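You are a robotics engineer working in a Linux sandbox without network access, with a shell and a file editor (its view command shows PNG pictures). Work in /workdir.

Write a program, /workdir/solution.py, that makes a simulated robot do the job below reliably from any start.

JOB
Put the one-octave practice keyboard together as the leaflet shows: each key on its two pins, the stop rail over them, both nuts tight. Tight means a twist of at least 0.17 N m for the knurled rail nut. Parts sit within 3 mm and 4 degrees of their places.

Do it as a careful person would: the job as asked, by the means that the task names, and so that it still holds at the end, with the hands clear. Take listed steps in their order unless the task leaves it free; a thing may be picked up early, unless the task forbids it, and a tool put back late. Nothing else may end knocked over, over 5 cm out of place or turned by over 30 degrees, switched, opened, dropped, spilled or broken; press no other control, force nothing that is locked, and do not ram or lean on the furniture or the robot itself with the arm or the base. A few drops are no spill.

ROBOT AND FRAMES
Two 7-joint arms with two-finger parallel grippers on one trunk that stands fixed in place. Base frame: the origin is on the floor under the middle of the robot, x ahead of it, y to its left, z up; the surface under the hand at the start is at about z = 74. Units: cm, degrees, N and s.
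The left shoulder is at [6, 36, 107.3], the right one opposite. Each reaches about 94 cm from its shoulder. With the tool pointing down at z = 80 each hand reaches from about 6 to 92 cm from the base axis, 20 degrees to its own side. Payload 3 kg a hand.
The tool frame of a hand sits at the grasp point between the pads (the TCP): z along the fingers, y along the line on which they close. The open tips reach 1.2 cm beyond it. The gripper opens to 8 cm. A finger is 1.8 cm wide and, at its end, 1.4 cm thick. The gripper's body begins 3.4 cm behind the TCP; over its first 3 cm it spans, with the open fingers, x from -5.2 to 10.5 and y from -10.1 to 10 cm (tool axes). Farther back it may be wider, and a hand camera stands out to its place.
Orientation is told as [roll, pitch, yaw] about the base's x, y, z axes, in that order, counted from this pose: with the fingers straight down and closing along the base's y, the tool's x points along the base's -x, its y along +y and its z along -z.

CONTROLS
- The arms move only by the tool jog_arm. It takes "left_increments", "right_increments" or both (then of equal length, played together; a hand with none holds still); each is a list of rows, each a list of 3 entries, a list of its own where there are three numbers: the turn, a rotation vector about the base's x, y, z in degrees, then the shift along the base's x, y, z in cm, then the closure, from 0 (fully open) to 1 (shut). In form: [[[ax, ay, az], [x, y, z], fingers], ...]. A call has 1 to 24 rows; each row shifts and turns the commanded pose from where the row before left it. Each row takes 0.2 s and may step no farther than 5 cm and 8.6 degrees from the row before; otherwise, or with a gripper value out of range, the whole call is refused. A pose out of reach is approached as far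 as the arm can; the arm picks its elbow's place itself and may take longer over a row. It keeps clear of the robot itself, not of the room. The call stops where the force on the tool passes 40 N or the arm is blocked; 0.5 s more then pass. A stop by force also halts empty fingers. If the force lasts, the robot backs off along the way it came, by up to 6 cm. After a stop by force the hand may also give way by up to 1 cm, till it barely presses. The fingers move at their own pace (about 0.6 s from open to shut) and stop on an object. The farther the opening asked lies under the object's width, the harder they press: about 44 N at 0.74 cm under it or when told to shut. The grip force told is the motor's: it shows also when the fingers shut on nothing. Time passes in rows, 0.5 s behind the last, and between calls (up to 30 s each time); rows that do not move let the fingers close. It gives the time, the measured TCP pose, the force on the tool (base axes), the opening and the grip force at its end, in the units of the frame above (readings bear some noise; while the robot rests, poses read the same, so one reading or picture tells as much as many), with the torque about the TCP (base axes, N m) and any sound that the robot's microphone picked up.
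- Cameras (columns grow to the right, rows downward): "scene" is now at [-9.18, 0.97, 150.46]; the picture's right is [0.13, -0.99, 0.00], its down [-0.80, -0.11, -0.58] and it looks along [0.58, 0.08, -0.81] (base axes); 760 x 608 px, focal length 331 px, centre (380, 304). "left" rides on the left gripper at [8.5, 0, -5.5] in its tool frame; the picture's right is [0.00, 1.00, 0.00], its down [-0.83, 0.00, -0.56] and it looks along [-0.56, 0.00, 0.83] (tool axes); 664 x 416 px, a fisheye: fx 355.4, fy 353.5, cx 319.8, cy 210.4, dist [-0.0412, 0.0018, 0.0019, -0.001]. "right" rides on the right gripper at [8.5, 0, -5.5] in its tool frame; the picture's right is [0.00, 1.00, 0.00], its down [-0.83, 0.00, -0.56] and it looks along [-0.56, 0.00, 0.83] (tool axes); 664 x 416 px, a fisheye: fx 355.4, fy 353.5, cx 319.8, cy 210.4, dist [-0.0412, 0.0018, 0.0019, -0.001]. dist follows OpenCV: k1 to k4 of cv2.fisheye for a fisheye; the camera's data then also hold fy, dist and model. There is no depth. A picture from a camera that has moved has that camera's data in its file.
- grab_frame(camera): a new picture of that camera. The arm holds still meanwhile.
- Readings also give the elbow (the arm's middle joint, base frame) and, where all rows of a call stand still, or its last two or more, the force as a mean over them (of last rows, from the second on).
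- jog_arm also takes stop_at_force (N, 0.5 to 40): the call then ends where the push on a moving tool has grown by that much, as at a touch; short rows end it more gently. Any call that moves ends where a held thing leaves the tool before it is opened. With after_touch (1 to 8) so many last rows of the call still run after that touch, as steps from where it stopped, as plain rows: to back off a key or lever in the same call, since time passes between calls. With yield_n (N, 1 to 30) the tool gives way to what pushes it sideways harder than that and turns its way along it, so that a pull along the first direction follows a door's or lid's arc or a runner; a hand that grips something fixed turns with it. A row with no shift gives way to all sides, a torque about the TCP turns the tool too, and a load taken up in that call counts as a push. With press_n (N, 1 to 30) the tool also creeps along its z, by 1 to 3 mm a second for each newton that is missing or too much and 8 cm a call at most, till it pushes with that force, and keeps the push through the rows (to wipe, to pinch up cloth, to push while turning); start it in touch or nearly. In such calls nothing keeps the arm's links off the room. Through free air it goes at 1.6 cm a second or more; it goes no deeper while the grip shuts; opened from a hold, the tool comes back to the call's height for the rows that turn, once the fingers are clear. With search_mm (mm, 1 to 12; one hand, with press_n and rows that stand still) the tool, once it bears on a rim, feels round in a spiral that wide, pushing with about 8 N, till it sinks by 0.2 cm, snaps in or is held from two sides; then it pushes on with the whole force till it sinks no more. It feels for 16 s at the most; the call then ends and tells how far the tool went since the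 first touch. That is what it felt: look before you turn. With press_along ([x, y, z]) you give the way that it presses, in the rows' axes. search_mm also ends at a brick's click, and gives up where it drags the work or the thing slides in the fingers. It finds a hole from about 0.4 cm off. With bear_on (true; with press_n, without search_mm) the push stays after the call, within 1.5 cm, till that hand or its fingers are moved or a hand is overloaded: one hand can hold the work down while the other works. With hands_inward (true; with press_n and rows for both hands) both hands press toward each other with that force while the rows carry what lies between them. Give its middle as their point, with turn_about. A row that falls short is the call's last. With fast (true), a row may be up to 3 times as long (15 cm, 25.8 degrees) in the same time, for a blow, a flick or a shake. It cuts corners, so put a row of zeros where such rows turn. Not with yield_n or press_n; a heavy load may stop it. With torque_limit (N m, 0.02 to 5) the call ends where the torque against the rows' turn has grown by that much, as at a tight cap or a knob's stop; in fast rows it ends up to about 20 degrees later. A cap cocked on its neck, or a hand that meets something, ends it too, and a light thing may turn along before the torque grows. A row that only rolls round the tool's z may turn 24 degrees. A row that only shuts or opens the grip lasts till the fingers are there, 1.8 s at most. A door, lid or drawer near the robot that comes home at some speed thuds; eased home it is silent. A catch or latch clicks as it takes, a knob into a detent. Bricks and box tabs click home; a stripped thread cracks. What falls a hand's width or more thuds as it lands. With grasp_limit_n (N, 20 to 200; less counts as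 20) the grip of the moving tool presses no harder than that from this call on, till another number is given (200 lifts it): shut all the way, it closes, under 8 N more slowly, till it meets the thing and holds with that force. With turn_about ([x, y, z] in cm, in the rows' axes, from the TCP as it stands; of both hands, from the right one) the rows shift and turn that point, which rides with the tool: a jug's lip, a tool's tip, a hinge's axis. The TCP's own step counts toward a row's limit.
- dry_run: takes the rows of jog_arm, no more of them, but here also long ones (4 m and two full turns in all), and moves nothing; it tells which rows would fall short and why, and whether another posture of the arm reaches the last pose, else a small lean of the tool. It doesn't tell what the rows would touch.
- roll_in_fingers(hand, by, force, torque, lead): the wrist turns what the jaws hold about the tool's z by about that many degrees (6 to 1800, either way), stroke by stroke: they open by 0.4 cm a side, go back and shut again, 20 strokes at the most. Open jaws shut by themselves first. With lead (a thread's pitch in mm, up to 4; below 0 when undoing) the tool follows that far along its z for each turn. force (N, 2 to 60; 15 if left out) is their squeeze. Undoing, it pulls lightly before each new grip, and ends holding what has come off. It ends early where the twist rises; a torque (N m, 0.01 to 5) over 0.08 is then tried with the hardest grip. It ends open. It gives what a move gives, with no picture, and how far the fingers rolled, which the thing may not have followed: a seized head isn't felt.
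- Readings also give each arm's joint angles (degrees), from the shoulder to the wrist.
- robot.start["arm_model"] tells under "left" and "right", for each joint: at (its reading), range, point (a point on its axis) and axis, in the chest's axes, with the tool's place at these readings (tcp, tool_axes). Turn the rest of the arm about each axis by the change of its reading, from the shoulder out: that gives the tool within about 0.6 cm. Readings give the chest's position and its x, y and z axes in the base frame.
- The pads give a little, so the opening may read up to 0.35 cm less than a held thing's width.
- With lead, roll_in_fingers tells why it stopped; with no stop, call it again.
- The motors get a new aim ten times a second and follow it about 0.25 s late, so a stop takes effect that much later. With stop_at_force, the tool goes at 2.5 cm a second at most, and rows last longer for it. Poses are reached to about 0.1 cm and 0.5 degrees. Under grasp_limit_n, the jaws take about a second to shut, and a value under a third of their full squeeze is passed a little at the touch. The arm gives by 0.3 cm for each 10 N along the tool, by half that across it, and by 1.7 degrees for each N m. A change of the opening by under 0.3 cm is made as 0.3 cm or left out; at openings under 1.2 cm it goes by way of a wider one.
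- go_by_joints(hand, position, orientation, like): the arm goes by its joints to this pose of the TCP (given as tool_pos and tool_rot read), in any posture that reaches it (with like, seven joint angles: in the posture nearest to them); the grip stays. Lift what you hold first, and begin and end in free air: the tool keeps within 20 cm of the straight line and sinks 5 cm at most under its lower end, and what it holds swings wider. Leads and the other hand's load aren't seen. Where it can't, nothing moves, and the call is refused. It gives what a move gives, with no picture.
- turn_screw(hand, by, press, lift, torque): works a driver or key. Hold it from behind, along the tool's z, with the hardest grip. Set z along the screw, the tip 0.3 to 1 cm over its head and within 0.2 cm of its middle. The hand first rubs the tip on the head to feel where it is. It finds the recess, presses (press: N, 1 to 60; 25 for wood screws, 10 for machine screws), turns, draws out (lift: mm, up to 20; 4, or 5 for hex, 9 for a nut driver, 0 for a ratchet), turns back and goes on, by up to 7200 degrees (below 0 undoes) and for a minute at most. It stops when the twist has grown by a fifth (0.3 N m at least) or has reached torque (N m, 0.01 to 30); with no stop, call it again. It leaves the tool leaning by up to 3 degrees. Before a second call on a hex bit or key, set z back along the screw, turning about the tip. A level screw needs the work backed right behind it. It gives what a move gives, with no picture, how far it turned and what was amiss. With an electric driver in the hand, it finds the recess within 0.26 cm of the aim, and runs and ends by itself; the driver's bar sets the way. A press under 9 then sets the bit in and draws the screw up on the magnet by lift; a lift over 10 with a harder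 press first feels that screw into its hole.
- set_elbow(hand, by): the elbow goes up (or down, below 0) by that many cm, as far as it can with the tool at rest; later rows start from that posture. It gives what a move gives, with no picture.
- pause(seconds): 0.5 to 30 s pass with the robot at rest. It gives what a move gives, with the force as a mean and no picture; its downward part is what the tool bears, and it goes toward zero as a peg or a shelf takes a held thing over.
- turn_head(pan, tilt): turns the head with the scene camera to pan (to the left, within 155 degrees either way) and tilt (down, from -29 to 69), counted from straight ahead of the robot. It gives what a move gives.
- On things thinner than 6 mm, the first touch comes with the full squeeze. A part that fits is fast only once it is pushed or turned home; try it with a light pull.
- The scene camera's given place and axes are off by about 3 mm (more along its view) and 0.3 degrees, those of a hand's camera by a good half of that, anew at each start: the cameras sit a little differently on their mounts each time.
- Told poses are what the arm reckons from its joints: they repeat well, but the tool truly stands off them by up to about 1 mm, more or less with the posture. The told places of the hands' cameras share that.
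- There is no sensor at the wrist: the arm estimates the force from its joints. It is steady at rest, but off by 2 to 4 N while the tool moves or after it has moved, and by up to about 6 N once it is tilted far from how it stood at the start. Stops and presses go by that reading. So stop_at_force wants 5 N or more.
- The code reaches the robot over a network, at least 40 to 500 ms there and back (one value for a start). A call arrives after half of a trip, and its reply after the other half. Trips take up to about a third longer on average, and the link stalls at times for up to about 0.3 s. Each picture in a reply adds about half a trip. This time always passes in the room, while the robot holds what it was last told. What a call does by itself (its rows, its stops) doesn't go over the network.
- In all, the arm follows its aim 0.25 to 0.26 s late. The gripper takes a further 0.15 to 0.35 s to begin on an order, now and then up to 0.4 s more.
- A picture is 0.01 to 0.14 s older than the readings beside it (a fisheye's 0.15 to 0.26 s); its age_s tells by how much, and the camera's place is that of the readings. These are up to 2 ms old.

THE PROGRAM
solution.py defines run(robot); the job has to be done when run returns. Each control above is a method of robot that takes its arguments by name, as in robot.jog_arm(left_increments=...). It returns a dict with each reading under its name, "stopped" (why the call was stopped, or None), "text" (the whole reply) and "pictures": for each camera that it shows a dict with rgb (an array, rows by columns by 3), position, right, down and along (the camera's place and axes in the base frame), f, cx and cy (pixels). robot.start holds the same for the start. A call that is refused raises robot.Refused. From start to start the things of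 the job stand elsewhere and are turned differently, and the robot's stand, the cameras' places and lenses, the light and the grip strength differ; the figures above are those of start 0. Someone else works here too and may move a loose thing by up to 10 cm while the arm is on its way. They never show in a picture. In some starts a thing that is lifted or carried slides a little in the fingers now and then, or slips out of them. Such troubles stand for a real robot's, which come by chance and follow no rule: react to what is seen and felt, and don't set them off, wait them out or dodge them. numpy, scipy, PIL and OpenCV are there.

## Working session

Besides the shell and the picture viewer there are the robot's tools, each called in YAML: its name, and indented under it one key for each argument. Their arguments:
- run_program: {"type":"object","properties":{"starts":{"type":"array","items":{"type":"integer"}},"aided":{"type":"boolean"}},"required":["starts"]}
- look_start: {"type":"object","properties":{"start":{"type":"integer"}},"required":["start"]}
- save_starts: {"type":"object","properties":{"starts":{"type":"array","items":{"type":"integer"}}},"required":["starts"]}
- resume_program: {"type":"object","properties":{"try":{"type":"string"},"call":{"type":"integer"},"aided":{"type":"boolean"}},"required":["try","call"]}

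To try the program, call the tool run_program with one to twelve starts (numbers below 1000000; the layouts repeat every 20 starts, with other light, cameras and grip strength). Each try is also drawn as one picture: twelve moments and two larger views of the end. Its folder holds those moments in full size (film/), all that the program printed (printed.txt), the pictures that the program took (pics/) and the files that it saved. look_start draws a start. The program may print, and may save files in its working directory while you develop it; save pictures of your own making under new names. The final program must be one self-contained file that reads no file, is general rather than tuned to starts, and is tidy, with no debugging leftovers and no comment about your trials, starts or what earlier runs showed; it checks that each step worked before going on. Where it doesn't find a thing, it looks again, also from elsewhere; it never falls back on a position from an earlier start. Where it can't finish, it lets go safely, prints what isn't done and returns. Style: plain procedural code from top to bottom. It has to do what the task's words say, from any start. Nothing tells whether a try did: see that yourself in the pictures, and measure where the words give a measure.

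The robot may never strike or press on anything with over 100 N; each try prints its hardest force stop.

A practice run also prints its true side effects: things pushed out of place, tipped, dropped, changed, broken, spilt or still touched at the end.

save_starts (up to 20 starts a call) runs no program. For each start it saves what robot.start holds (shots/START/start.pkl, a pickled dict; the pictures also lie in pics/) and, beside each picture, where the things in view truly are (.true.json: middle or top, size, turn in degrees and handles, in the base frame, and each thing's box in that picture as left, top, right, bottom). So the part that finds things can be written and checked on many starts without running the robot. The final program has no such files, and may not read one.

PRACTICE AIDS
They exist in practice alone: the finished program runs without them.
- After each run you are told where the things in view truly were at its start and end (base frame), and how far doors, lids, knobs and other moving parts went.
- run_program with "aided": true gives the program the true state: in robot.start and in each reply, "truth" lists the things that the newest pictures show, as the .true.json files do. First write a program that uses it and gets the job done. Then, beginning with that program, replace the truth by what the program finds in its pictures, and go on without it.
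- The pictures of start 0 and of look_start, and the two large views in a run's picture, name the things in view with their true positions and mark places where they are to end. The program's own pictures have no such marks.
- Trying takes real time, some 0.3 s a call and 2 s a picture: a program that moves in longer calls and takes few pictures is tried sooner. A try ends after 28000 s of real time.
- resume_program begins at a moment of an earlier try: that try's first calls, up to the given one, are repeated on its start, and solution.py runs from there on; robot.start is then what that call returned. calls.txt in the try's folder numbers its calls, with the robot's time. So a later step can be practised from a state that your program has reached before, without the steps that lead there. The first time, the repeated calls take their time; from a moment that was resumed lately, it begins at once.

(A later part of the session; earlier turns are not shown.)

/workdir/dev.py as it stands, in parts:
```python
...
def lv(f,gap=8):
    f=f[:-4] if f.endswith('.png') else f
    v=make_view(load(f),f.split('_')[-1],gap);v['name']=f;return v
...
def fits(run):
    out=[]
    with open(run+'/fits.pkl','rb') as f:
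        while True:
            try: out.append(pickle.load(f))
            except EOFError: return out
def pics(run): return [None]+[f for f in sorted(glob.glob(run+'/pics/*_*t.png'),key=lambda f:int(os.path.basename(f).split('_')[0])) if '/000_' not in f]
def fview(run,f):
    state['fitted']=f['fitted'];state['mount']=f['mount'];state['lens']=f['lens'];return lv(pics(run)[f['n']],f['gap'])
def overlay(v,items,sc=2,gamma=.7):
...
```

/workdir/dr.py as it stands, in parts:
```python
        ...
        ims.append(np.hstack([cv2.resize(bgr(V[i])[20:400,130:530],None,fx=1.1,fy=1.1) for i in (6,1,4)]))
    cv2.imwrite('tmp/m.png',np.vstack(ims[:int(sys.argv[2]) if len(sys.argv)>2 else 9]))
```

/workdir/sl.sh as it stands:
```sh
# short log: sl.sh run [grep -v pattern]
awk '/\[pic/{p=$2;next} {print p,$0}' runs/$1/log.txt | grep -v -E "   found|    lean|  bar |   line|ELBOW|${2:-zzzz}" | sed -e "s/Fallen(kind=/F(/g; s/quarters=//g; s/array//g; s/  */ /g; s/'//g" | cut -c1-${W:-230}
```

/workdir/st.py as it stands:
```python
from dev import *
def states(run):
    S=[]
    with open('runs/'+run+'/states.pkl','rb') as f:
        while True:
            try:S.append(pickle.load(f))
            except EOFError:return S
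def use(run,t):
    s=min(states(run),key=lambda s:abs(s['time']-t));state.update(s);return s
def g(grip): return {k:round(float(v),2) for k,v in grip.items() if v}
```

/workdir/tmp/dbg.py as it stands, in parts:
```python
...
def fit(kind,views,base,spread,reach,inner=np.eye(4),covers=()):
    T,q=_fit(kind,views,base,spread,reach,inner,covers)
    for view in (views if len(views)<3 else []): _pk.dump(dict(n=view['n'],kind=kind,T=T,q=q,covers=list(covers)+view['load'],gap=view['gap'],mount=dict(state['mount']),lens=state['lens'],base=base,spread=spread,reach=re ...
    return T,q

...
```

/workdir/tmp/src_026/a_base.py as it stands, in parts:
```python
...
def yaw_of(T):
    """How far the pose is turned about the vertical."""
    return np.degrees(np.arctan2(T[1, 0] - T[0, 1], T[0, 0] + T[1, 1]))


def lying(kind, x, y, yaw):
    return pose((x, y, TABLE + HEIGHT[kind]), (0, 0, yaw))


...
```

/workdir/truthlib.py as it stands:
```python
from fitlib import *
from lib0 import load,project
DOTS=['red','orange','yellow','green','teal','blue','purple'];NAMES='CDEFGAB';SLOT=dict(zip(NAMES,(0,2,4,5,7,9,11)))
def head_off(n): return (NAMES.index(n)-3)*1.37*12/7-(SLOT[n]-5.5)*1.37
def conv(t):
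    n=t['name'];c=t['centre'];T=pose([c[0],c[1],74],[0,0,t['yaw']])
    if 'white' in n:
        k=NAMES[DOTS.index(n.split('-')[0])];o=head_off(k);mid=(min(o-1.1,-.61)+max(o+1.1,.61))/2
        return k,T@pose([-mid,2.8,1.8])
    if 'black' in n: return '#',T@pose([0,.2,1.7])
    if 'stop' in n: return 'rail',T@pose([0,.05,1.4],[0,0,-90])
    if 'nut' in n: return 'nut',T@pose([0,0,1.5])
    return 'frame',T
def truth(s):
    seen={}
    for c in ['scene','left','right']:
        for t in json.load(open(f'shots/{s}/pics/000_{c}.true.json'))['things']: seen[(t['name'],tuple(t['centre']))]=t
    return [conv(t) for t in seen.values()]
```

run_program:
  starts: [0,1,2,3,5,6,7,8]
  aided: true

```text
start 0: the program ran to its end; ended at 1099 s after 506 calls; force stops 0; side effects: none; picture: runs/028_start0/film.png
truly, at the start (base frame, cm): keyboard frame middle [45.4, 0.9, 78.0], turned -89.0 degrees; yellow-dotted white key middle [44.4, 17.6, 74.9], turned -85.0 degrees; black key middle [55.1, 23.3, 75.4], turned -84.0 degrees; blue-dotted white key middle [45.2, 28.9, 74.9], turned -89.0 degrees; red-dotted white key middle [43.1, 35.7, 74.9], turned -91.0 degrees; black key middle [48.2, 39.9, 75.4], turned -90.0 degrees; green-dotted white key middle [45.2, 54.3, 74.9], turned -152.0 degrees; black key middle [47.1, -13.0, 75.4], turned -90.0 degrees; purple-dotted white key middle [53.8, -47.4, 74.9], turned 93.0 degrees; black key middle [45.9, -22.1, 75.4], turned -86.0 degrees; orange-dotted white key middle [63.3, -30.5, 74.9], turned -171.0 degrees; black key middle [40.4, -31.1, 75.4], turned -83.0 degrees; teal-dotted white key middle [44.9, -37.7, 74.9], turned -83.0 degrees; key stop rail middle [73.1, 36.8, 74.7], turned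 -45.0 degrees; knurled rail nut middle [54.5, -26.6, 74.7], turned 169.0 degrees; knurled rail nut middle [54.9, -17.3, 74.7], turned 33.0 degrees
truly, at the end (base frame, cm): keyboard frame middle [45.4, 0.9, 78.0], turned -89.0 degrees; yellow-dotted white key middle [45.8, 3.2, 78.2], turned -89.0 degrees; black key middle [55.1, 23.3, 75.4], turned -84.0 degrees; blue-dotted white key middle [45.2, 28.9, 74.9], turned -89.0 degrees; red-dotted white key middle [45.7, 7.9, 78.2], turned -89.0 degrees; black key middle [48.3, 7.1, 78.7], turned -89.0 degrees; green-dotted white key middle [45.2, 36.1, 75.9], turned -129.0 degrees; black key middle [47.1, -13.0, 75.4], turned -90.0 degrees; purple-dotted white key middle [53.8, -47.4, 74.9], turned 93.0 degrees; black key middle [45.9, -22.1, 75.4], turned -86.0 degrees; orange-dotted white key middle [45.7, 5.6, 78.2], turned -89.0 degrees; black key middle [48.3, 4.3, 78.7], turned -89.0 degrees; teal-dotted white key middle [44.9, -37.7, 74.9], turned -83.0 degrees; key stop rail middle [73.1, 36.8, 74.7], turned -45.0 degrees; knurled rail nut middle [54.5, -26.6, 74.7], turned 169.0 degrees; knurled rail nut middle [54.9, -17.3, 74.7], turned 33.0 degrees
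Trying again: the left arm was stopped: test drop
Trying again: the right arm fell short
Trying again: the right arm fell short
Trying again: the right arm fell short
Trying again: the right arm fell short
Trying again: the right arm fell short
Trying again: the right arm fell short
Trying again: the right arm fell short
Trying again: the right arm fell short
Trying again: the right arm fell short
Not done: F 5
Not done: G 7
Not done: A 9
Not done: B 11
Not done: black 6
Not done: black 8
Not done: black 10
Not done: rail 0
Not done: nut -1
Not done: nut 1

start 1: the program ran to its end; ended at 1742 s after 895 calls; force stops 0; side effects: none; picture: runs/028_start1/film.png
truly, at the start (base frame, cm): keyboard frame middle [53.7, 3.0, 78.0], turned 87.0 degrees; yellow-dotted white key middle [49.0, 19.4, 74.9], turned -86.0 degrees; black key middle [76.1, 21.1, 75.4], turned 159.0 degrees; blue-dotted white key middle [50.8, 26.5, 74.9], turned -97.0 degrees; red-dotted white key middle [46.9, 33.1, 74.9], turned -95.0 degrees; black key middle [45.0, 40.3, 75.4], turned -92.0 degrees; green-dotted white key middle [53.7, 53.3, 74.9], turned -136.0 degrees; black key middle [44.2, -13.6, 75.4], turned -95.0 degrees; purple-dotted white key middle [65.2, -19.0, 74.9], turned 93.0 degrees; black key middle [50.1, -24.8, 75.4], turned -88.0 degrees; orange-dotted white key middle [50.6, -29.1, 74.9], turned -90.0 degrees; black key middle [44.1, -34.7, 75.4], turned 89.0 degrees; teal-dotted white key middle [44.5, -46.8, 74.9], turned 47.0 degrees; key stop rail middle [68.1, 29.1, 74.7], turned 92.0 degrees; knurled rail nut middle [70.7, -39.9, 74.7], turned -53.0 degrees; knurled rail nut middle [72.8, -2.4, 74.7], turned -80.0 degrees
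truly, at the end (base frame, cm): keyboard frame middle [53.5, 2.9, 78.0], turned 87.0 degrees; yellow-dotted white key middle [53.0, 0.6, 78.2], turned 87.0 degrees; black key middle [50.7, 6.5, 78.7], turned 86.0 degrees; blue-dotted white key middle [53.4, 7.6, 78.2], turned 87.0 degrees; red-dotted white key middle [52.7, -4.0, 78.2], turned 87.0 degrees; black key middle [50.5, -0.3, 78.7], turned 87.0 degrees; green-dotted white key middle [53.1, 2.9, 78.2], turned 87.0 degrees; black key middle [50.9, 9.3, 78.7], turned 86.0 degrees; purple-dotted white key middle [53.5, 10.0, 78.2], turned 87.0 degrees; black key middle [50.5, 3.9, 78.7], turned 86.0 degrees; orange-dotted white key middle [52.8, -1.8, 78.2], turned 87.0 degrees; black key middle [50.2, -3.0, 78.7], turned 87.0 degrees; teal-dotted white key middle [53.2, 5.3, 78.2], turned 86.0 degrees; key stop rail middle [66.5, 21.0, 74.7], turned 30.0 degrees; knurled rail nut middle [51.9, -6.9, 81.4], turned -152.0 degrees; knurled rail nut middle [53.1, 12.9, 81.4], turned -159.0 degrees
Trying again: the left arm was stopped: test drop
Trying again: the right arm was stopped: test drop
Trying again: the right arm was stopped: test drop
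Trying again: the F has been moved
Trying again: the left arm was stopped: test drop
Trying again: the left arm was stopped: test drop
Trying again: the left arm was stopped: test drop
Trying again: the right arm was stopped: test drop

start 2: the program ran to its end; ended at 3661 s after 1553 calls; force stops 0; side effects: none; picture: runs/028_start2/film.png
truly, at the start (base frame, cm): keyboard frame middle [52.1, -8.0, 78.0], turned -89.0 degrees; yellow-dotted white key middle [51.3, 7.9, 74.9], turned -90.0 degrees; black key middle [58.1, 13.4, 75.4], turned -94.0 degrees; blue-dotted white key middle [51.5, 19.8, 74.9], turned -92.0 degrees; red-dotted white key middle [51.3, 25.7, 74.9], turned -87.0 degrees; black key middle [52.1, 29.8, 75.4], turned -90.0 degrees; green-dotted white key middle [49.8, 34.8, 74.9], turned -89.0 degrees; black key middle [72.7, -17.9, 75.4], turned 163.0 degrees; purple-dotted white key middle [53.2, -23.9, 74.9], turned -95.0 degrees; black key middle [47.0, -56.2, 75.4], turned 72.0 degrees; orange-dotted white key middle [51.2, -41.6, 74.9], turned -92.0 degrees; black key middle [56.2, -33.6, 75.4], turned -109.0 degrees; teal-dotted white key middle [56.6, -48.0, 74.9], turned -86.0 degrees; key stop rail middle [57.9, 42.2, 74.7], turned 169.0 degrees; knurled rail nut middle [74.6, 8.3, 74.7], turned -22.0 degrees; knurled rail nut middle [72.7, -35.5, 74.7], turned -12.0 degrees
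truly, at the end (base frame, cm): keyboard frame middle [52.1, -8.1, 78.0], turned -89.0 degrees; yellow-dotted white key middle [52.4, -5.7, 78.2], turned -89.0 degrees; black key middle [55.2, -11.4, 78.7], turned -89.0 degrees; blue-dotted white key middle [52.6, -12.7, 78.2], turned -89.0 degrees; red-dotted white key middle [52.3, -1.0, 78.2], turned -89.0 degrees; black key middle [55.2, -8.7, 78.7], turned -89.0 degrees; green-dotted white key middle [52.5, -7.9, 78.2], turned -89.0 degrees; black key middle [55.1, -14.1, 78.7], turned -89.0 degrees; purple-dotted white key middle [52.4, -15.1, 78.2], turned -89.0 degrees; black key middle [54.9, -1.8, 78.7], turned -89.0 degrees; orange-dotted white key middle [52.4, -3.3, 78.2], turned -89.0 degrees; black key middle [55.1, -4.5, 78.7], turned -89.0 degrees; teal-dotted white key middle [52.5, -10.4, 78.2], turned -89.0 degrees; key stop rail middle [53.8, -11.6, 79.9], turned -84.0 degrees; knurled rail nut middle [74.6, 8.3, 74.7], turned -22.0 degrees; knurled rail nut middle [72.7, -35.5, 74.7], turned -12.0 degrees
Trying again: the right arm was stopped: test drop
Trying again: the left arm was stopped: test drop
Trying again: the left arm was stopped: test drop
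Trying again: the left arm was stopped: test drop
Trying again: the right arm was stopped: test drop
Trying again: the left arm was stopped: test drop
Trying again: the rail is not seated
Trying again: the Fallen(kind='rail', quarters=-1) is not where it was
Trying again: no way to take the rail
Trying again: the Fallen(kind='rail', quarters=0) is not where it was
Trying again: the fingers met something on the way to the rail
Trying again: no way to take the rail
Trying again: no way to take the rail
Trying again: no way to take the rail
Trying again: no way to take the rail
Not done: rail 0
Not done: nut -1
Not done: nut 1

start 3: the program ran to its end; ended at 4181 s after 1906 calls; force stops 0; side effects: none; picture: runs/028_start3/film.png
truly, at the start (base frame, cm): keyboard frame middle [53.3, -5.9, 78.0], turned -89.0 degrees; yellow-dotted white key middle [78.6, 10.8, 74.9], turned -179.0 degrees; black key middle [57.6, 13.4, 75.4], turned -91.0 degrees; blue-dotted white key middle [55.7, 19.0, 74.9], turned -96.0 degrees; red-dotted white key middle [52.3, 25.4, 74.9], turned -89.0 degrees; black key middle [52.9, 34.1, 75.4], turned -92.0 degrees; green-dotted white key middle [52.0, 42.3, 74.9], turned 105.0 degrees; black key middle [59.8, -54.3, 75.4], turned 93.0 degrees; purple-dotted white key middle [64.6, -23.5, 74.9], turned -88.0 degrees; black key middle [66.6, -30.1, 75.4], turned -102.0 degrees; orange-dotted white key middle [58.2, -40.0, 74.9], turned -101.0 degrees; black key middle [57.8, -46.0, 75.4], turned 89.0 degrees; teal-dotted white key middle [54.5, -49.3, 74.9], turned -90.0 degrees; key stop rail middle [72.8, 20.7, 74.7], turned -88.0 degrees; knurled rail nut middle [82.8, -46.4, 74.7], turned 180.0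 degrees; knurled rail nut middle [77.6, -9.7, 74.7], turned 90.0 degrees
truly, at the end (base frame, cm): keyboard frame middle [53.3, -5.9, 78.0], turned -89.0 degrees; yellow-dotted white key middle [53.6, -3.5, 78.2], turned -89.0 degrees; black key middle [56.4, -9.3, 78.7], turned -89.0 degrees; blue-dotted white key middle [53.7, -10.6, 78.2], turned -88.0 degrees; red-dotted white key middle [53.5, 1.1, 78.2], turned -89.0 degrees; black key middle [56.1, 0.3, 78.7], turned -89.0 degrees; green-dotted white key middle [53.7, -5.8, 78.2], turned -89.0 degrees; black key middle [56.3, -12.0, 78.7], turned -88.0 degrees; purple-dotted white key middle [53.8, -13.0, 78.2], turned -89.0 degrees; black key middle [56.2, -2.5, 78.7], turned -89.0 degrees; orange-dotted white key middle [53.6, -1.2, 78.2], turned -89.0 degrees; black key middle [56.3, -6.5, 78.7], turned -88.0 degrees; teal-dotted white key middle [53.7, -8.2, 78.2], turned -89.0 degrees; key stop rail middle [51.2, -5.9, 80.9], turned -90.0 degrees; knurled rail nut middle [82.8, -46.4, 74.7], turned 180.0 degrees; knurled rail nut middle [77.6, -9.7, 74.7], turned 90.0 degrees
Trying again: the left arm was stopped: test drop
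Trying again: the left arm was stopped: test drop
Trying again: the left arm fell short
Trying again: the left arm fell short
Trying again: the left arm fell short
Trying again: the left arm fell short
Trying again: the left arm fell short
Trying again: the left arm was stopped: test drop
Trying again: the left arm was stopped: test drop
Trying again: the right arm was stopped: test drop
Trying again: the B has been moved
Trying again: the left arm was stopped: test drop
Trying again: no way to take the rail
Trying again: no way to take the rail
Trying again: no way to take the rail
Trying again: no way to take the rail
Trying again: no way to take the rail
Trying again: no way to take the rail
Trying again: no way to take the rail
Trying again: no way to take the rail
Trying again: no way to take the rail
Not done: rail 0
Not done: nut -1
Not done: nut 1

start 5: the program ran to its end; ended at 2546 s after 1352 calls; force stops 0; side effects: none; picture: runs/028_start5/film.png
truly, at the start (base frame, cm): keyboard frame middle [54.3, 3.5, 78.0], turned -89.0 degrees; yellow-dotted white key middle [53.0, 19.9, 74.9], turned -84.0 degrees; black key middle [80.0, 6.3, 75.4], turned -10.0 degrees; blue-dotted white key middle [52.7, 28.0, 74.9], turned -87.0 degrees; red-dotted white key middle [58.0, 35.6, 74.9], turned -92.0 degrees; black key middle [55.1, 40.9, 75.4], turned -96.0 degrees; green-dotted white key middle [55.7, 50.2, 74.9], turned 68.0 degrees; black key middle [61.9, -11.5, 75.4], turned -84.0 degrees; purple-dotted white key middle [55.6, -17.3, 74.9], turned -89.0 degrees; black key middle [63.4, -23.5, 75.4], turned -96.0 degrees; orange-dotted white key middle [66.0, -28.7, 74.9], turned -93.0 degrees; black key middle [51.3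, -35.6, 75.4], turned -95.0 degrees; teal-dotted white key middle [60.1, -43.1, 74.9], turned -88.0 degrees; key stop rail middle [80.4, 37.1, 74.7], turned -64.0 degrees; knurled rail nut middle [70.4, -34.8, 74.7], turned -107.0 degrees; knurled rail nut middle [73.5, -2.1, 74.7], turned 39.0 degrees
truly, at the end (base frame, cm): keyboard frame middle [47.1, -5.3, 78.0], turned -53.0 degrees; yellow-dotted white key middle [45.9, -3.3, 78.2], turned -52.0 degrees; black key middle [80.0, 6.3, 75.4], turned -10.0 degrees; blue-dotted white key middle [52.7, 26.8, 75.3], turned -87.0 degrees; red-dotted white key middle [43.2, 0.5, 78.2], turned -53.0 degrees; black key middle [55.8, 25.2, 75.4], turned -86.0 degrees; green-dotted white key middle [47.4, -5.0, 78.2], turned -53.0 degrees; black key middle [62.4, -13.7, 75.4], turned -70.0 degrees; purple-dotted white key middle [56.1, -20.3, 74.9], turned -75.0 degrees; black key middle [47.4, -0.8, 78.7], turned -53.0 degrees; orange-dotted white key middle [44.6, -1.3, 78.2], turned -52.0 degrees; black key middle [45.8, 1.4, 78.7], turned -53.0 degrees; teal-dotted white key middle [48.8, -7.0, 78.2], turned -53.0 degrees; key stop rail middle [80.8, 37.1, 74.7], turned -63.0 degrees; knurled rail nut middle [70.4, -34.8, 74.7], turned -107.0 degrees; knurled rail nut middle [73.5, -2.1, 74.7], turned 39.0 degrees
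Trying again: the right arm was stopped: test drop
Trying again: the left arm was stopped: test drop
Trying again: the right arm was stopped: test drop
Trying again: the right arm was stopped: test drop
Trying again: the right arm was stopped: stopped in row 4 (right hand): the held thing left the tool; the commanded pose is now the measured one
Trying again: the frame is not where it was
Trying again: the right arm was stopped: stopped in row 4 (right hand): the held thing left the tool; the commanded pose is now the measured one
Trying again: the right arm was stopped: test drop
Trying again: the left arm was stopped: test drop
Trying again: no way to take the A
Trying again: the Fallen(kind='A', quarters=2) is not where it was
Trying again: the Fallen(kind='A', quarters=2) is not where it was
Trying again: the fingers missed the Fallen(kind='A', quarters=2)
Trying again: the Fallen(kind='A', quarters=2) is not where it was
Trying again: the fingers met something on the way to the A
Trying again: the Fallen(kind='A', quarters=2) is not where it was
Trying again: the fingers missed the Fallen(kind='A', quarters=2)
Trying again: the Fallen(kind='A', quarters=2) is not where it was
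Not done: A 9
Not done: B 11
Not done: black 6
Not done: black 8
Not done: black 10
Not done: rail 0
Not done: nut -1
Not done: nut 1

start 6: the program ran to its end; ended at 1959 s after 956 calls; force stops 0; side effects: none; picture: runs/028_start6/film.png
truly, at the start (base frame, cm): keyboard frame middle [56.0, 3.8, 78.0], turned -93.0 degrees; yellow-dotted white key middle [56.6, 19.9, 74.9], turned -94.0 degrees; black key middle [57.1, 24.2, 75.4], turned -90.0 degrees; blue-dotted white key middle [52.4, 30.5, 74.9], turned -100.0 degrees; red-dotted white key middle [89.2, 39.0, 74.9], turned 162.0 degrees; black key middle [57.5, 39.0, 75.4], turned -85.0 degrees; green-dotted white key middle [49.7, 54.9, 74.9], turned -163.0 degrees; black key middle [56.3, -11.7, 75.4], turned 90.0 degrees; purple-dotted white key middle [78.6, -40.5, 74.9], turned -22.0 degrees; black key middle [68.2, -16.5, 75.4], turned -90.0 degrees; orange-dotted white key middle [55.6, -23.8, 74.9], turned 92.0 degrees; black key middle [51.4, -35.6, 75.4], turned -86.0 degrees; teal-dotted white key middle [59.1, -47.2, 74.9], turned -119.0 degrees; key stop rail middle [79.5, 31.7, 74.7], turned -89.0 degrees; knurled rail nut middle [79.6, -11.8, 74.7], turned -15.0 degrees; knurled rail nut middle [74.7, 0.2, 74.7], turned 135.0 degrees
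truly, at the end (base frame, cm): 
Trying again: the left arm was stopped: test drop
Trying again: the left arm was stopped: test drop
Trying again: the left arm was stopped: stopped in row 4 (left hand): the held thing left the tool; the commanded pose is now the measured one
Trying again: the G has been moved
Trying again: the left arm was stopped: test drop
Trying again: the left arm was stopped: test drop
Trying again: the left arm was stopped: test drop
Trying again: the left arm was stopped: test drop
Trying again: the right arm was stopped: test drop

start 7: the program ran to its end; ended at 1224 s after 499 calls; force stops 0; side effects: none; picture: runs/028_start7/film.png
truly, at the start (base frame, cm): keyboard frame middle [53.7, 10.0, 78.0], turned -91.0 degrees; yellow-dotted white key middle [54.5, 24.3, 74.9], turned -90.0 degrees; black key middle [57.1, 29.2, 75.4], turned -90.0 degrees; blue-dotted white key middle [54.6, 33.5, 74.9], turned -88.0 degrees; red-dotted white key middle [55.5, 39.6, 74.9], turned -92.0 degrees; black key middle [83.0, 45.8, 75.4], turned 115.0 degrees; green-dotted white key middle [53.0, 45.3, 74.9], turned -96.0 degrees; black key middle [55.5, -9.7, 75.4], turned -92.0 degrees; purple-dotted white key middle [58.9, -13.6, 74.9], turned -91.0 degrees; black key middle [61.7, -18.5, 75.4], turned -92.0 degrees; orange-dotted white key middle [53.3, -23.7, 74.9], turned -85.0 degrees; black key middle [57.1, -28.8, 75.4], turned -90.0 degrees; teal-dotted white key middle [56.1, -42.7, 74.9], turned -34.0 degrees; key stop rail middle [73.6, 14.0, 74.7], turned 102.0 degrees; knurled rail nut middle [69.1, -6.8, 74.7], turned 95.0 degrees; knurled rail nut middle [76.7, -9.0, 74.7], turned 7.0 degrees
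truly, at the end (base frame, cm): keyboard frame middle [53.6, 9.9, 78.0], turned -91.0 degrees; yellow-dotted white key middle [54.0, 12.3, 78.2], turned -91.0 degrees; black key middle [56.6, 6.5, 78.7], turned -90.0 degrees; blue-dotted white key middle [54.0, 5.2, 78.2], turned -90.0 degrees; red-dotted white key middle [54.0, 16.9, 78.2], turned -91.0 degrees; black key middle [56.5, 16.1, 78.7], turned -90.0 degrees; green-dotted white key middle [54.0, 10.0, 78.2], turned -90.0 degrees; black key middle [56.6, 3.7, 78.7], turned -91.0 degrees; purple-dotted white key middle [53.9, 2.9, 78.2], turned -91.0 degrees; black key middle [56.6, 9.2, 78.7], turned -90.0 degrees; orange-dotted white key middle [54.0, 14.6, 78.2], turned -90.0 degrees; black key middle [56.6, 13.3, 78.7], turned -90.0 degrees; teal-dotted white key middle [54.0, 7.6, 78.2], turned -90.0 degrees; key stop rail middle [54.6, 9.9, 80.0], turned 89.0 degrees; knurled rail nut middle [54.5, 0.0, 81.4], turned -61.0 degrees; knurled rail nut middle [54.7, 19.8, 81.4], turned 42.0 degrees
Trying again: the left arm was stopped: test drop
Trying again: the right arm was stopped: test drop

start 8: the program ran to its end; ended at 2428 s after 1157 calls; force stops 0; side effects: none; picture: runs/028_start8/film.png
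truly, at the start (base frame, cm): keyboard frame middle [58.3, 7.4, 78.0], turned -92.0 degrees; yellow-dotted white key middle [79.6, 0.1, 74.9], turned -5.0 degrees; black key middle [56.0, 29.4, 75.4], turned -88.0 degrees; blue-dotted white key middle [51.9, 35.9, 74.9], turned -100.0 degrees; red-dotted white key middle [56.3, 49.1, 74.9], turned 72.0 degrees; black key middle [80.8, 47.9, 75.4], turned 169.0 degrees; green-dotted white key middle [57.9, 61.3, 74.9], turned -107.0 degrees; black key middle [64.0, -10.3, 75.4], turned -87.0 degrees; purple-dotted white key middle [60.7, -14.6, 74.9], turned 89.0 degrees; black key middle [59.0, -18.8, 75.4], turned -89.0 degrees; orange-dotted white key middle [52.9, -23.8, 74.9], turned -94.0 degrees; black key middle [54.0, -30.7, 75.4], turned -90.0 degrees; teal-dotted white key middle [54.7, -42.7, 74.9], turned -69.0 degrees; key stop rail middle [67.5, 24.2, 74.7], turned 178.0 degrees; knurled rail nut middle [85.4, -21.9, 74.7], turned -8.0 degrees; knurled rail nut middle [74.4, -20.8, 74.7], turned -52.0 degrees
truly, at the end (base frame, cm): keyboard frame middle [58.2, 7.4, 78.0], turned -92.0 degrees; yellow-dotted white key middle [58.6, 9.7, 78.2], turned -92.0 degrees; black key middle [61.1, 6.6, 78.7], turned -91.0 degrees; blue-dotted white key middle [58.4, 2.7, 78.2], turned -92.0 degrees; red-dotted white key middle [58.7, 14.4, 78.2], turned -92.0 degrees; black key middle [61.2, 13.5, 78.7], turned -92.0 degrees; green-dotted white key middle [58.6, 7.5, 78.2], turned -92.0 degrees; black key middle [61.0, 1.2, 78.7], turned -92.0 degrees; purple-dotted white key middle [58.3, 0.4, 78.2], turned -92.0 degrees; black key middle [61.1, 3.9, 78.7], turned -92.0 degrees; orange-dotted white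 key middle [58.7, 12.0, 78.2], turned -92.0 degrees; black key middle [61.3, 10.7, 78.7], turned -92.0 degrees; teal-dotted white key middle [58.5, 5.1, 78.2], turned -92.0 degrees; key stop rail middle [59.2, 7.3, 80.0], turned 88.0 degrees; knurled rail nut middle [58.9, -2.5, 81.4], turned -152.0 degrees; knurled rail nut middle [59.5, 17.3, 81.4], turned -36.0 degrees
Trying again: the left arm was stopped: test drop
Trying again: the right arm was stopped: test drop
Trying again: the left arm was stopped: test drop
Trying again: the left arm was stopped: test drop
Trying again: the left arm was stopped: test drop
Trying again: the right arm was stopped: stopped in row 4 (right hand): the held thing left the tool; the commanded pose is now the measured one
Trying again: the right arm was stopped: test drop
Trying again: the fingers missed the Fallen(kind='G', quarters=-1)
Trying again: the fingers missed the Fallen(kind='B', quarters=2)
Trying again: the left arm was stopped: test drop
Trying again: the rail has been moved
```

```bash
cd /workdir; cat > s2.sh <<'E'
# s2.sh run from-pattern lines
W=${W:-150} bash sl.sh $1 "held q|along \[|frame q|frame wide| gap|survey|roll None|nut q|^  at |^  in |  grip|STOP|TRUE|JOINTS|mount|_|allow|chest|${X:-lies}" | sed -e 's/stopped in row/row/; s/; the commanded.*//; s/depth: /d/; s/opening: /o/; s/along: /a/; s/spin: /s/; s/False None//; s/\.0,/,/g; s/STOCK.*\(.\{60\}\)$/STOCK ..\1/' | awk "/$2/{f=1} f" | head -$3
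E
grep -m2 -A1 SHORT runs/028_start0/log.txt | cut -c1-420; bash s2.sh 028_start0 DROP 12; echo; grep -m1 SHORT runs/028_start3/log.txt | cut -c1-420; grep -B12 -m1 SHORT runs/028_start3/log.txt | grep -v -E "lean|pic|bar|along \[" | cut -c1-200 | head -5;  echo; X=zzz bash s2.sh 028_start1 'rail 0' 14
```

```text
SHORT [(array([50.01, 33.1 , 86.58]), -112, 97, np.float64(-4.1))] time: 358.3
left_tool_pos: [46.0, 57.99, 104.0]
--
SHORT [(array([50.01, 33.09, 86.62]), -132, 97, np.float64(-4.7))] time: 450.9
left_tool_pos: [46.04, 58.0, 104.07]

SHORT [(array([75.58, 16.38, 95.69]), 0, 14, np.float64(-6.7))] time: 293.6
  lies [(Fallen(kind='E', quarters=2), 0.32), (Fallen(kind='E', quarters=2), 0.32), (Fallen(kind='E', quarters=2), 0.29), (Fallen(kind='E', quarters=2), 0.27)]
SHORT [(array([75.58, 16.38, 95.69]), 0, 14, np.float64(-6.7))] time: 293.6

223] rail 0 left {a-4, s90, d0.95, o2.78}  1074.8
224] close rail q1.00 [ 0.11 0.08 -0.02 -0.02 -0. -0.01]
225] close rail q1.00 [ 0.01 -0.03 -0.01 0.01 0. 0.03]
225] at [-0.01 -0.06 -0.03 -0.1 0.4 0.16]
225] TROUBLE the left arm was stopped: test drop 1101.0
240] lies [(F(rail, 0), 0.99)]
240] lie F(rail, 0) [69.68 29.12 75.3 ] -6 [0.14 0. 0.99]
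240] STOCK .., -40.])), (nut, ([73., -2.])), (rail, ([70., 29.]))] 1148.3
240] rail 0 left {a-4, s90, d0.95, o2.78}  1148.3
241] close rail q1.00 [ 0.06 0. -0.02 -0.02 -0. -0.06]
242] close rail q1.00 [ 0.02 0.02 -0.03 0.01 0. 0.02]
242] at [-0.04 0.06 -0.13 0.1 0.1 0.1 ]
243] TROUBLE the left arm was stopped: test drop 1190.2
244] seat q0.35 [-0.08 -0.01 0.3 -0.11 -0.01 0.36]
```

```bash
cd /workdir && X=zzz bash s2.sh 028_start1 '^244' 5; echo == 0; bash s2.sh 028_start0 'test drop' 7;  echo == 2; bash s2.sh 028_start2 'rail 0' 60 | grep -v -E "close|STOCK" | head -30; echo == 3;  bash s2.sh 028_start3 'rail 0' 60 | grep -v -E "close|STOCK" | head -9; echo == 5; bash s2.sh 028_start5 'test drop' 200 | grep -v -E "close|STOCK|seat" | sed -n '12,48p'
```

```text
244] seat q0.35 [-0.08 -0.01 0.3 -0.11 -0.01 0.36]
245] seat q0.56 [ 0.11 -0.19 0.07 0.08 -0.19 0.26]
246] seat q0.30 [-0.07 -0.06 0.23 -0.12 -0.06 0.15]
247] seat q0.65 [ 0.14 -0.18 0.1 0.07 -0.18 0.21]
255] STOCK [(nut, ([ 71., -40.])), (nut, ([73., -3.]))] 1221.7
== 0
56] TROUBLE the left arm was stopped: test drop 268.9
57] seat q0.14 [0.16 0.2 0.17 0.17 0.2 0.21]
58] seat q0.13 [-0.35 -0.16 0.08 -0.38 -0.16 0.07]
59] seat q0.21 [0.18 0.16 0.2 0.05 0.16 0.34]
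74] lie F(F, 0) [47.69 34.93 76.91] -129 [0.05 0.07 1. ]
74] STOCK ..2.])), (black, ([55., 23.])), (black, ([ 47., -13.])), (rail
74] F(F, 0) 5 right {a3, s90, roll: 16, d0.75, o2.93, cost: 8.23} True None 319.3
== 2
205] rail 0 left {a-4, s90, d0.95, o2.78}  1081.6
207] at [-0.02 0.01 -0.02 0. 0. 0.03]
210] TROUBLE the left arm was stopped: test drop 1122.0
211] seat q0.36 [ 0.12 -0.08 0.24 0.17 -0.08 0.09]
212] seat q0.58 [ 0.01 -0.17 -0.09 0.06 -0.17 -0.04]
213] seat q0.38 [ 0.1 -0.07 0.12 0.19 -0.07 -0.09]
214] seat q0.49 [ 0.07 -0.18 -0. -0. -0.18 0.17]
215] seat q0.32 [ 0. -0.12 0.02 0.02 -0.12 0.01]
215] TROUBLE the rail is not seated 1131.8
216] seat q0.38 [ 0.12 -0.09 0.14 0.16 -0.09 0. ]
217] seat q0.53 [ 0.06 -0.2 0.06 -0.03 -0.2 0.07]
218] seat q0.26 [ 0.01 -0.1 0.04 0.04 -0.1 0.09]
257] lie F(rail, -1) [55.66 0.98 81.14] -180 [-0.61 0.06 0.79]
257] F(rail, -1) 0 left {a-6, s90, d0.75, o3, cost: 4.6} True None 1320.8
258] TROUBLE the F(rail, -1) is not where it was 1358.6
311] TROUBLE no way to take the rail 1640.4
357] lie F(rail, 0) [44.53 2.03 80.28] 87 [0.1 0.07 0.99]
357] F(rail, 0) 0 left {a7, s90, d0.95, o3.38, cost: 0.9} True None 1913.5
358] TROUBLE the F(rail, 0) is not where it was 1950.7
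411] lie F(rail, 0) [ 56.42 -13.99 80.49] 1 [0.14 0.04 0.99]
411] F(rail, 0) 0 left {a6, s-90, d0.75, o3.38, cost: 2.2} True None 2247.3
413] blocked [-0. 0.01 -1.51 0.29 -0. 0.09] [1.1, 1, 1.9]
413] TROUBLE the fingers met something on the way to the rail 2293.9
466] TROUBLE no way to take the rail 2580.2
519] TROUBLE no way to take the rail 2898.1
572] TROUBLE no way to take the rail 3218.2
604] lie F(rail, -1) [55.13 -7.88 80.65] -178 [ 0.78 -0. 0.62]
604] F(rail, -1) 0 right {s-90, roll: -20, cost: 12.57} False [ 0.18 -6. -0. ] 3395.2
605] dragged [ 0.18 -6. -0. ] [-0.09 -0.56 0.18 -0.11 -0.21 0.12] [0.2, 5, 7.1] None
644] lie F(rail, 1) [ 55.05 -11.41 80.07] 9 [-0.74 0.07 0.67]
== 3
324] rail 0 left {a4, s-90, d0.95, o2.78}  1549.6
326] at [-0.01 -0.03 0.02 -0.3 -0. 0.25]
328] TROUBLE the left arm was stopped: test drop 1579.9
329] seat q0.43 [-0.24 0.01 -0.08 -0.02 0. 0.06]
330] seat q0.53 [-0.08 0. 0.05 0.02 0. 0.02]
331] seat q0.47 [-0.01 0.27 0.48 0.08 0.26 0.13]
384] TROUBLE no way to take the rail 1840.3
437] TROUBLE no way to take the rail 2124.4
490] TROUBLE no way to take the rail 2414.1
== 5
89] in [ 0.07 -0.09 0.02 0.14 -0.09 0.02] [1.9, -1, 0.2]
90] black 1 left {a3.5, s90, d0.95, o2.22}  427.8
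92] at [ 0.05 0.02 -0.07 -0.2 0.1 0.12]
93] TROUBLE the left arm was stopped: test drop 450.1
111] lie F(black, 0) [55.96 25.46 75.77] -86 [0.01 0.01 1. ]
111] black 1 right {a3.5, s90, d0.95, o2.22}  499.6
113] at [ 0.02 -0. 0.01 -0.3 0.5 0.08]
117] in [ 0.01 -0.01 0.02 -0.01 -0.01 -0.02] [-1.1, -0.9, -1.0]
118] black 3 right {a3.5, s90, d0.95, o2.22}  555.5
120] at [ 0. -0. 0.03 -0. 0.2 0.2 ]
121] TROUBLE the right arm was stopped: test drop 580.3
149] lie F(black, 2) [60.81 -0.71 80.47] -85 [-0.45 -0.19 0.87]
149] F(black, 2) 3 right {a6, s90, roll: -10, d0.95, o2.29, cost: 6.13}  674.6
151] at [ 0.06 -0.09 0.04 0.15 0.06 0.06]
153] handed q1.00 [ 0.02 -0.14 0.16 0.25 -0.05 0.02]
169] lie F(black, 0) [ 51.09 -26.88 75.63] -90 [0.01 0.01 1. ]
169] black 3 right {a3.5, s90, d0.95, o2.22}  805.7
171] at [-0. 0. -0.01 0.1 0.2 -0.27]
171] TROUBLE the right arm was stopped: test drop 845.3
186] lie F(black, 0) [ 51.53 -26.62 75.61] -90 [0.01 0.02 1. ]
186] black 3 right {a3.5, s90, d0.95, o2.22}  888.0
188] at [ 0.03 0.04 0.02 -0.2 -0.2 0.11]
188] TROUBLE the right arm was stopped: row 4 (right hand): the held thing left the tool
203] lie F(black, 0) [ 51.52 -26.44 75.61] -91 [0.02 0.02 1. ]
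203] black 3 right {a3.5, s90, d0.95, o2.22}  969.8
205] at [ 0.02 0.01 0.05 -0.3 -0.3 0.24]
209] in [-0.01 0.02 -0.02 -0.03 0.02 -0.02] [-0.1, -1.5, 0.2]
210] F 5 left {a3.5, s-90, d0.95, o2.22, cost: 5.0}  1020.5
212] at [ 0.07 0.01 0.02 0.1 -0. -0.01]
216] in [-0.12 -0.11 0.89 -0.03 0.08 3.13] [2.3, 1.2, 1.2]
219] in [-0.2 -0.01 0.74 -0.09 0.03 1.74] [5.4, -0.6, -2.2]
222] in [-0.11 -0. 0.54 -0.15 0.05 1.71] [0.9, 0.7, 1.0]
224] TROUBLE the frame is not where it was 1073.2
232] F 5 left {a3.5, s-90, d0.95, o2.22, cost: 5.0}  1113.6
234] at [-0.07 0.03 0.06 0.3 -0. -0.32]
238] in [-0.05 0.09 0.01 -0.03 0.09 -0.08] [0.9, -0.9, -0.6]
239] G 7 right {a3.5, s90, d0.95, o2.22}  1157.3
```

```bash
cd /workdir && cat > mv.py <<'E'
from dev import *
# mv.py scale run:n ...: pictures with the best fits drawn
sc=float(sys.argv[1]);ims=[];C={}
for a in sys.argv[2:]:
    run,n=a.split(':');run='runs/'+run;n=int(n)
    if run not in C:C[run]=fits(run)
    fs=[f for f in C[run] if f['n']==n and f['kind']!='frame'];best={}
    for f in fs:
        if f['kind'] not in best or f['q']>best[f['kind']]['q']:best[f['kind']]=f
    v=fview(run,fs[0]) if fs else lv(pics(run)[n])
    im=overlay(v,[(f['kind'],f['T'],f['covers']) for f in best.values()],sc);cv2.putText(im,a[-12:],(5,20),0,.6,(0,255,255),2);ims.append(im)
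c=1 if sc>1.4 else 2 if sc>.8 else 3
while len(ims)%c: ims.append(0*ims[0])
cv2.imwrite('tmp/m.png',np.vstack([np.hstack(ims[i:i+c]) for i in range(0,len(ims),c)]))
E
python mv.py 0.75 028_start1:247 028_start2:212 028_start2:243 028_start3:330 028_start3:356 028_start5:216 028_start5:219 028_start5:222 028_start5:224; grep -A3 -E "pic (21[5-9]|22[0-4])\]" runs/028_start5/log.txt | grep -E "held|frame|STOP" | cut -c1-110 | head -30
```

```text
  held q0.25 [ 0.02 -0.    0.02 -0.02 -0.01 -0.07]
  held q0.32 [ 0.34  0.01  0.14  0.   -3.6   0.1 ]
  held q1.00 [ 0.08 -0.   -0.02  0.   -5.82  0.23]
  held q0.00 [-0.   -0.    0.    0.   -0.06 -0.04]
  held q0.05 [-0.19  0.01  0.14  0.01 -5.05 -0.25]
  held q1.00 [ 0.15  0.   -0.05  0.   -9.13 -0.05]
  held q1.00 [-0.   -0.    0.   -0.   -0.13  0.  ]
  frame q0.35 [-0.04  0.05  0.01 -0.   -0.01 -0.02]
  frame wide q0.37 [-0.03  0.12  0.01  0.   -0.   -0.3 ]
  held q1.00 [-0.01 -0.    0.   -0.   -0.14  0.  ]
  frame q0.36 [-0.06 -0.07  0.    0.   -0.    0.01]
  frame wide q0.44 [ 0.2  -0.04  0.01  0.   -0.    0.37]
  held q0.33 [ 0.    0.01  0.01 -0.01 -0.09  0.01]
  held q1.00 [ 0.02  0.    0.02  0.04 -4.41 -0.2 ]
  held q1.00 [ 0.    0.    0.02  0.01  0.12 -0.01]
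  frame q0.37 [ 0.05 -0.05 -0.01 -0.    0.    0.05]
  frame wide q0.40 [ 0.1  -0.07  0.    0.    0.   -0.37]
  held q1.00 [-0.    0.    0.01 -0.01  0.07  0.01]
  frame q0.35 [ 0.01  0.04  0.01 -0.   -0.   -0.03]
  frame wide q0.36 [ 0.15  0.04 -0.02 -0.    0.    0.08]
  held q0.50 [-0.03 -0.    0.    0.03 -0.08 -0.03]
  held q1.00 [ 0.03 -0.   -0.   -0.03 -4.57  0.09]
  held q1.00 [ 0.   -0.    0.    0.01 -0.05 -0.  ]
  frame q0.42 [-0.04 -0.04  0.    0.   -0.   -0.04]
  frame wide q0.40 [ 0.01 -0.1   0.01  0.   -0.   -0.52]
  held q1.00 [ 0.    0.    0.    0.01 -0.07 -0.01]
  frame q0.31 [-0.03  0.03 -0.   -0.    0.   -0.13]
  frame wide q0.28 [ 0.02  0.06 -0.   -0.    0.   -0.3 ]
```

View /workdir/tmp/m.png

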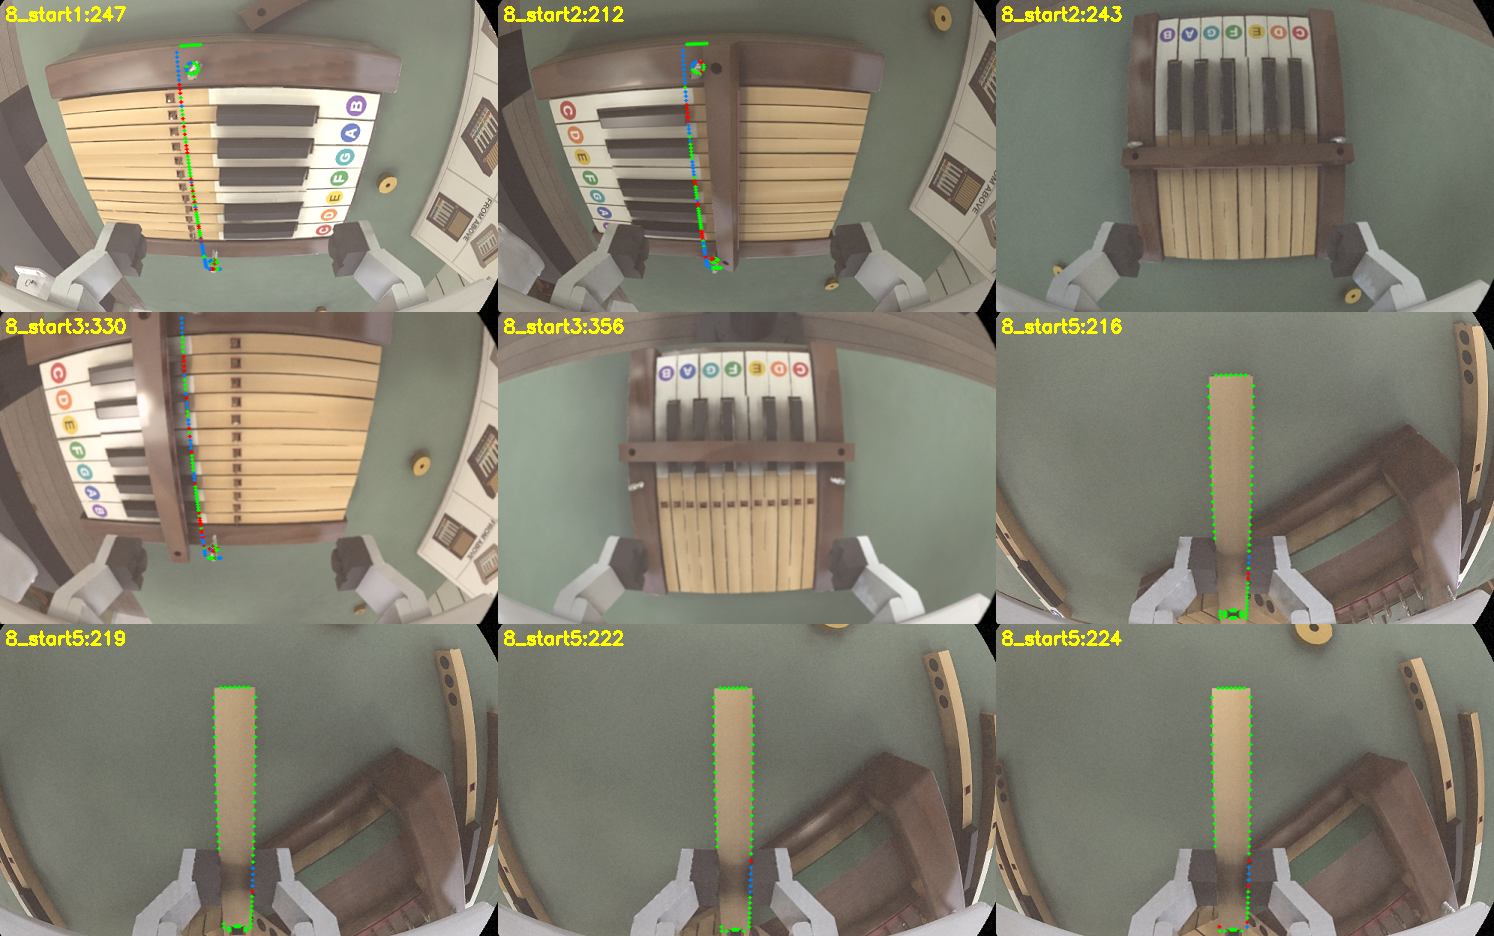

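```bash
cd /workdir && python mv.py 0.56 028_start5:209 028_start5:210 028_start5:212 028_start5:213 028_start5:214 028_start5:215; awk '/pic 208\]/{f=1} /pic 216\]/{f=0} f' runs/028_start5/log.txt | grep -v -E "held q0|line" | cut -c1-150 | head -40
```

```text
  [pic 208]
  frame q0.92 [-0.   -0.03 -0.04 -0.02  0.01 -0.13]
  [pic 209]
  held q1.00 [-0.02 -0.    0.01 -0.03 -0.07 -0.01]
  in [-0.01  0.02 -0.02 -0.03  0.02 -0.02] [-0.1, -1.5, 0.2]
    lean 2 right [45.7, 36.0, -7.7, 98.3, 0.5, 40.7, 39.3] 40 [60.27  6.9  87.6 ]
  [pic 210]
  frame q0.95 [-0.02  0.04 -0.04  0.01  0.01  0.1 ]
  seat q0.97 [ 0.    0.07  0.01 -0.03  0.07  0.03]
F 5 left {'along': 3.5, 'spin': -90.0, 'depth': 0.95, 'opening': 2.22, 'cost': 5.0} False None 1020.5
    lean 1 right [45.2, 32.9, -4.8, 102.1, 3.6, 45.2, 38.5] 41 [55.87  7.02 87.41]
    lean 5 left [3.2, -16.0, -31.0, 138.5, -9.7, 55.4, -21.1] -29 [ 45.98  58.   104.04]
  [pic 211]
  close F q1.00 [ 0.01  0.01  0.   -0.   -0.   -0.04]
  grip {'along': 3.5, 'spin': -90.0, 'depth': 0.95, 'opening': 2.22, 'cost': 5.0}
    lean -3 left [7.9, 11.9, -26.5, 143.7, 11.1, 26.3, -50.3] -42 [49.73 52.2  85.08]
  [pic 212]
  close F q1.00 [-0.04  0.04 -0.02  0.01  0.   -0.03]
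  at [ 0.07  0.01  0.02  0.1  -0.   -0.01]
  gap 1.15
  [pic 213]
  held q1.00 [-0.01  0.05 -0.02 -0.    0.45  0.21]
    lean -3 left [8.4, 11.8, -26.9, 144.0, 12.4, 25.9, -51.4] -43 [49.63 52.12 85.02]
  [pic 214]
  frame q0.28 [ 0.03  0.    0.   -0.   -0.    0.01]
  frame wide q0.38 [ 0.03  0.18 -0.   -0.   -0.   -1.24]
  [pic 215]
  held q1.00 [ 0.08 -0.   -0.02  0.   -5.82  0.23]
  frame q0.38 [ 0.    0.01  0.    0.    0.   -0.07]
  frame wide q0.38 [ 0.05  0.28  0.05  0.01 -0.   -0.49]
```

View /workdir/tmp/m.png

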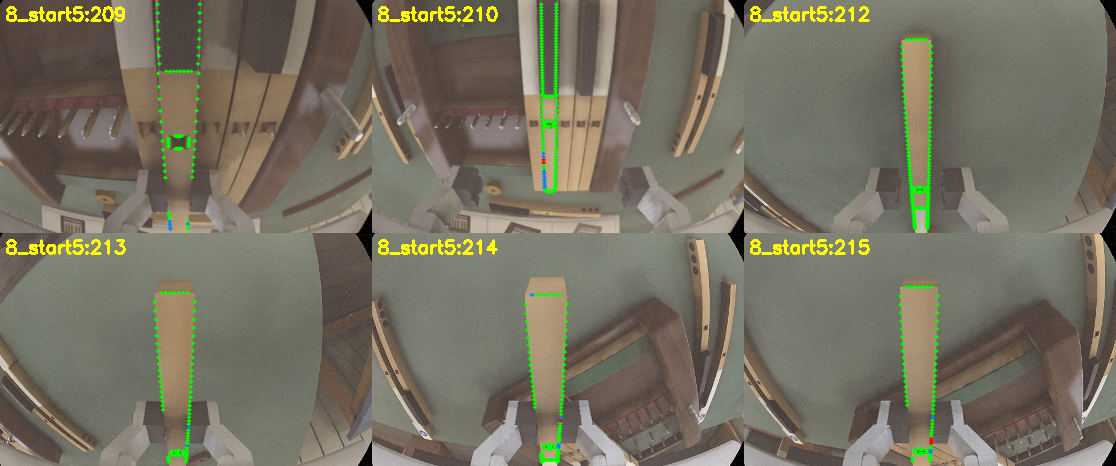

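```bash
cd /workdir && awk '/pic 214\]/{f=1} /pic 215\]/{f=0} f' runs/028_start5/log.txt | cut -c1-150; python - <<'E'
from st import *
for s in states('028_start5'):
    if 900<s['time']<1170: print(s['time'],'frame',s['frame'][:2,3],round(yaw_of(s['frame']),1),[(str(p['kind']),tuple(p['pose'][:2,3].round(1).tolist()),round(yaw_of(p['pose']))) for p in s['parts'] if p['pose'][1,3]<0 and p['pose'][1,3]>-25 and p['kind']!='nut'])
F=[f for f in fits('runs/028_start5') if f['n']==214 and f['kind']=='frame'][0];v=fview('runs/028_start5',F);v['load']=[c for c in F['covers'] if c[0]=='F']
for dyaw in (25,30,36):
  for d in ((0,0),(2,0),(0,2),(2,2)):
    T,q=fit('frame',[v],lying('frame',47.1+d[0],-5.3+d[1],-89+dyaw),(1,1,.05,.06,.06,3),20)
    if q>.5: print(T[:2,3],round(yaw_of(T),1),q)
E
grep -E "^[0-9]+ 10[2-6][0-9]\." runs/028_start5/calls.txt | tr '\n' ';' | cut -c1-900
```

```text
  [pic 214]
  held q0.05 [-0.03 -0.01 -0.01  0.    0.18  0.03]
  held q0.38 [-0.01 -0.    0.07 -0.    2.33 -0.07]
  held q0.96 [ 0.02 -0.    0.2   0.    4.02 -0.1 ]
  frame q0.28 [ 0.03  0.    0.   -0.   -0.    0.01]
  frame wide q0.38 [ 0.03  0.18 -0.   -0.   -0.   -1.24]
925.1 frame [54.33  3.58] -89.7 [('B', (58.3, -17.7), -89), ('black', (62.1, -11.4), -84)]
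969.8 frame [54.33  3.6 ] -89.7 [('B', (58.3, -17.7), -89), ('black', (62.1, -11.3), -84)]
1020.5 frame [54.31  3.58] -89.7 [('B', (58.3, -17.7), -89), ('black', (62.1, -11.3), -84)]
1090.9 frame [54.7   3.07] -92.2 [('B', (58.3, -17.7), -89), ('black', (62.1, -11.3), -84)]
1113.6 frame [47.08 -5.23] -52.9 [('B', (58.8, -19.9), -75), ('black', (62.6, -13.5), -70)]
1157.3 frame [47.08 -5.23] -52.8 [('B', (58.8, -19.9), -75), ('black', (62.6, -13.5), -70)]
[47.05 -5.4 ] -53.9 0.625
[46.96 -5.28] -53.5 0.7974683544303798
[46.39 -4.87] -49.9 0.5769230769230769
582 1020.5 s jog_arm;583 1020.6 s grab_frame;584 1025.2 s jog_arm;585 1027.3 s jog_arm;586 1027.3 s grab_frame;587 1029.1 s jog_arm;588 1031.5 s jog_arm;589 1031.5 s grab_frame;590 1032.6 s jog_arm;591 1034.3 s jog_arm;592 1036.1 s jog_arm;593 1037.4 s jog_arm;594 1038.8 s jog_arm;595 1038.8 s grab_frame;596 1044.1 s jog_arm;597 1044.1 s grab_frame;598 1045.9 s jog_arm;599 1046.0 s grab_frame;600 1047.1 s jog_arm;601 1048.1 s jog_arm;602 1049.0 s jog_arm;603 1051.7 s jog_arm;604 1051.7 s grab_frame;605 1053.2 s jog_arm;606 1053.2 s grab_frame;607 1055.1 s jog_arm;608 1055.2 s grab_frame;609 1056.3 s jog_arm;610 1058.7 s jog_arm;611 1058.8 s grab_frame;612 1060.4 s jog_arm;613 1060.5 s grab_frame;614 1062.2 s jog_arm;615 1062.2 s grab_frame;616 1063.3 s jog_arm;617 1064.2 s jog_arm;618 1065.2 s jog_arm;619 1066.2 s jog_arm;620 1067.1 s jog_arm;621 1069.7 s jog_arm;622 1069.8 s grab_frame;
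```

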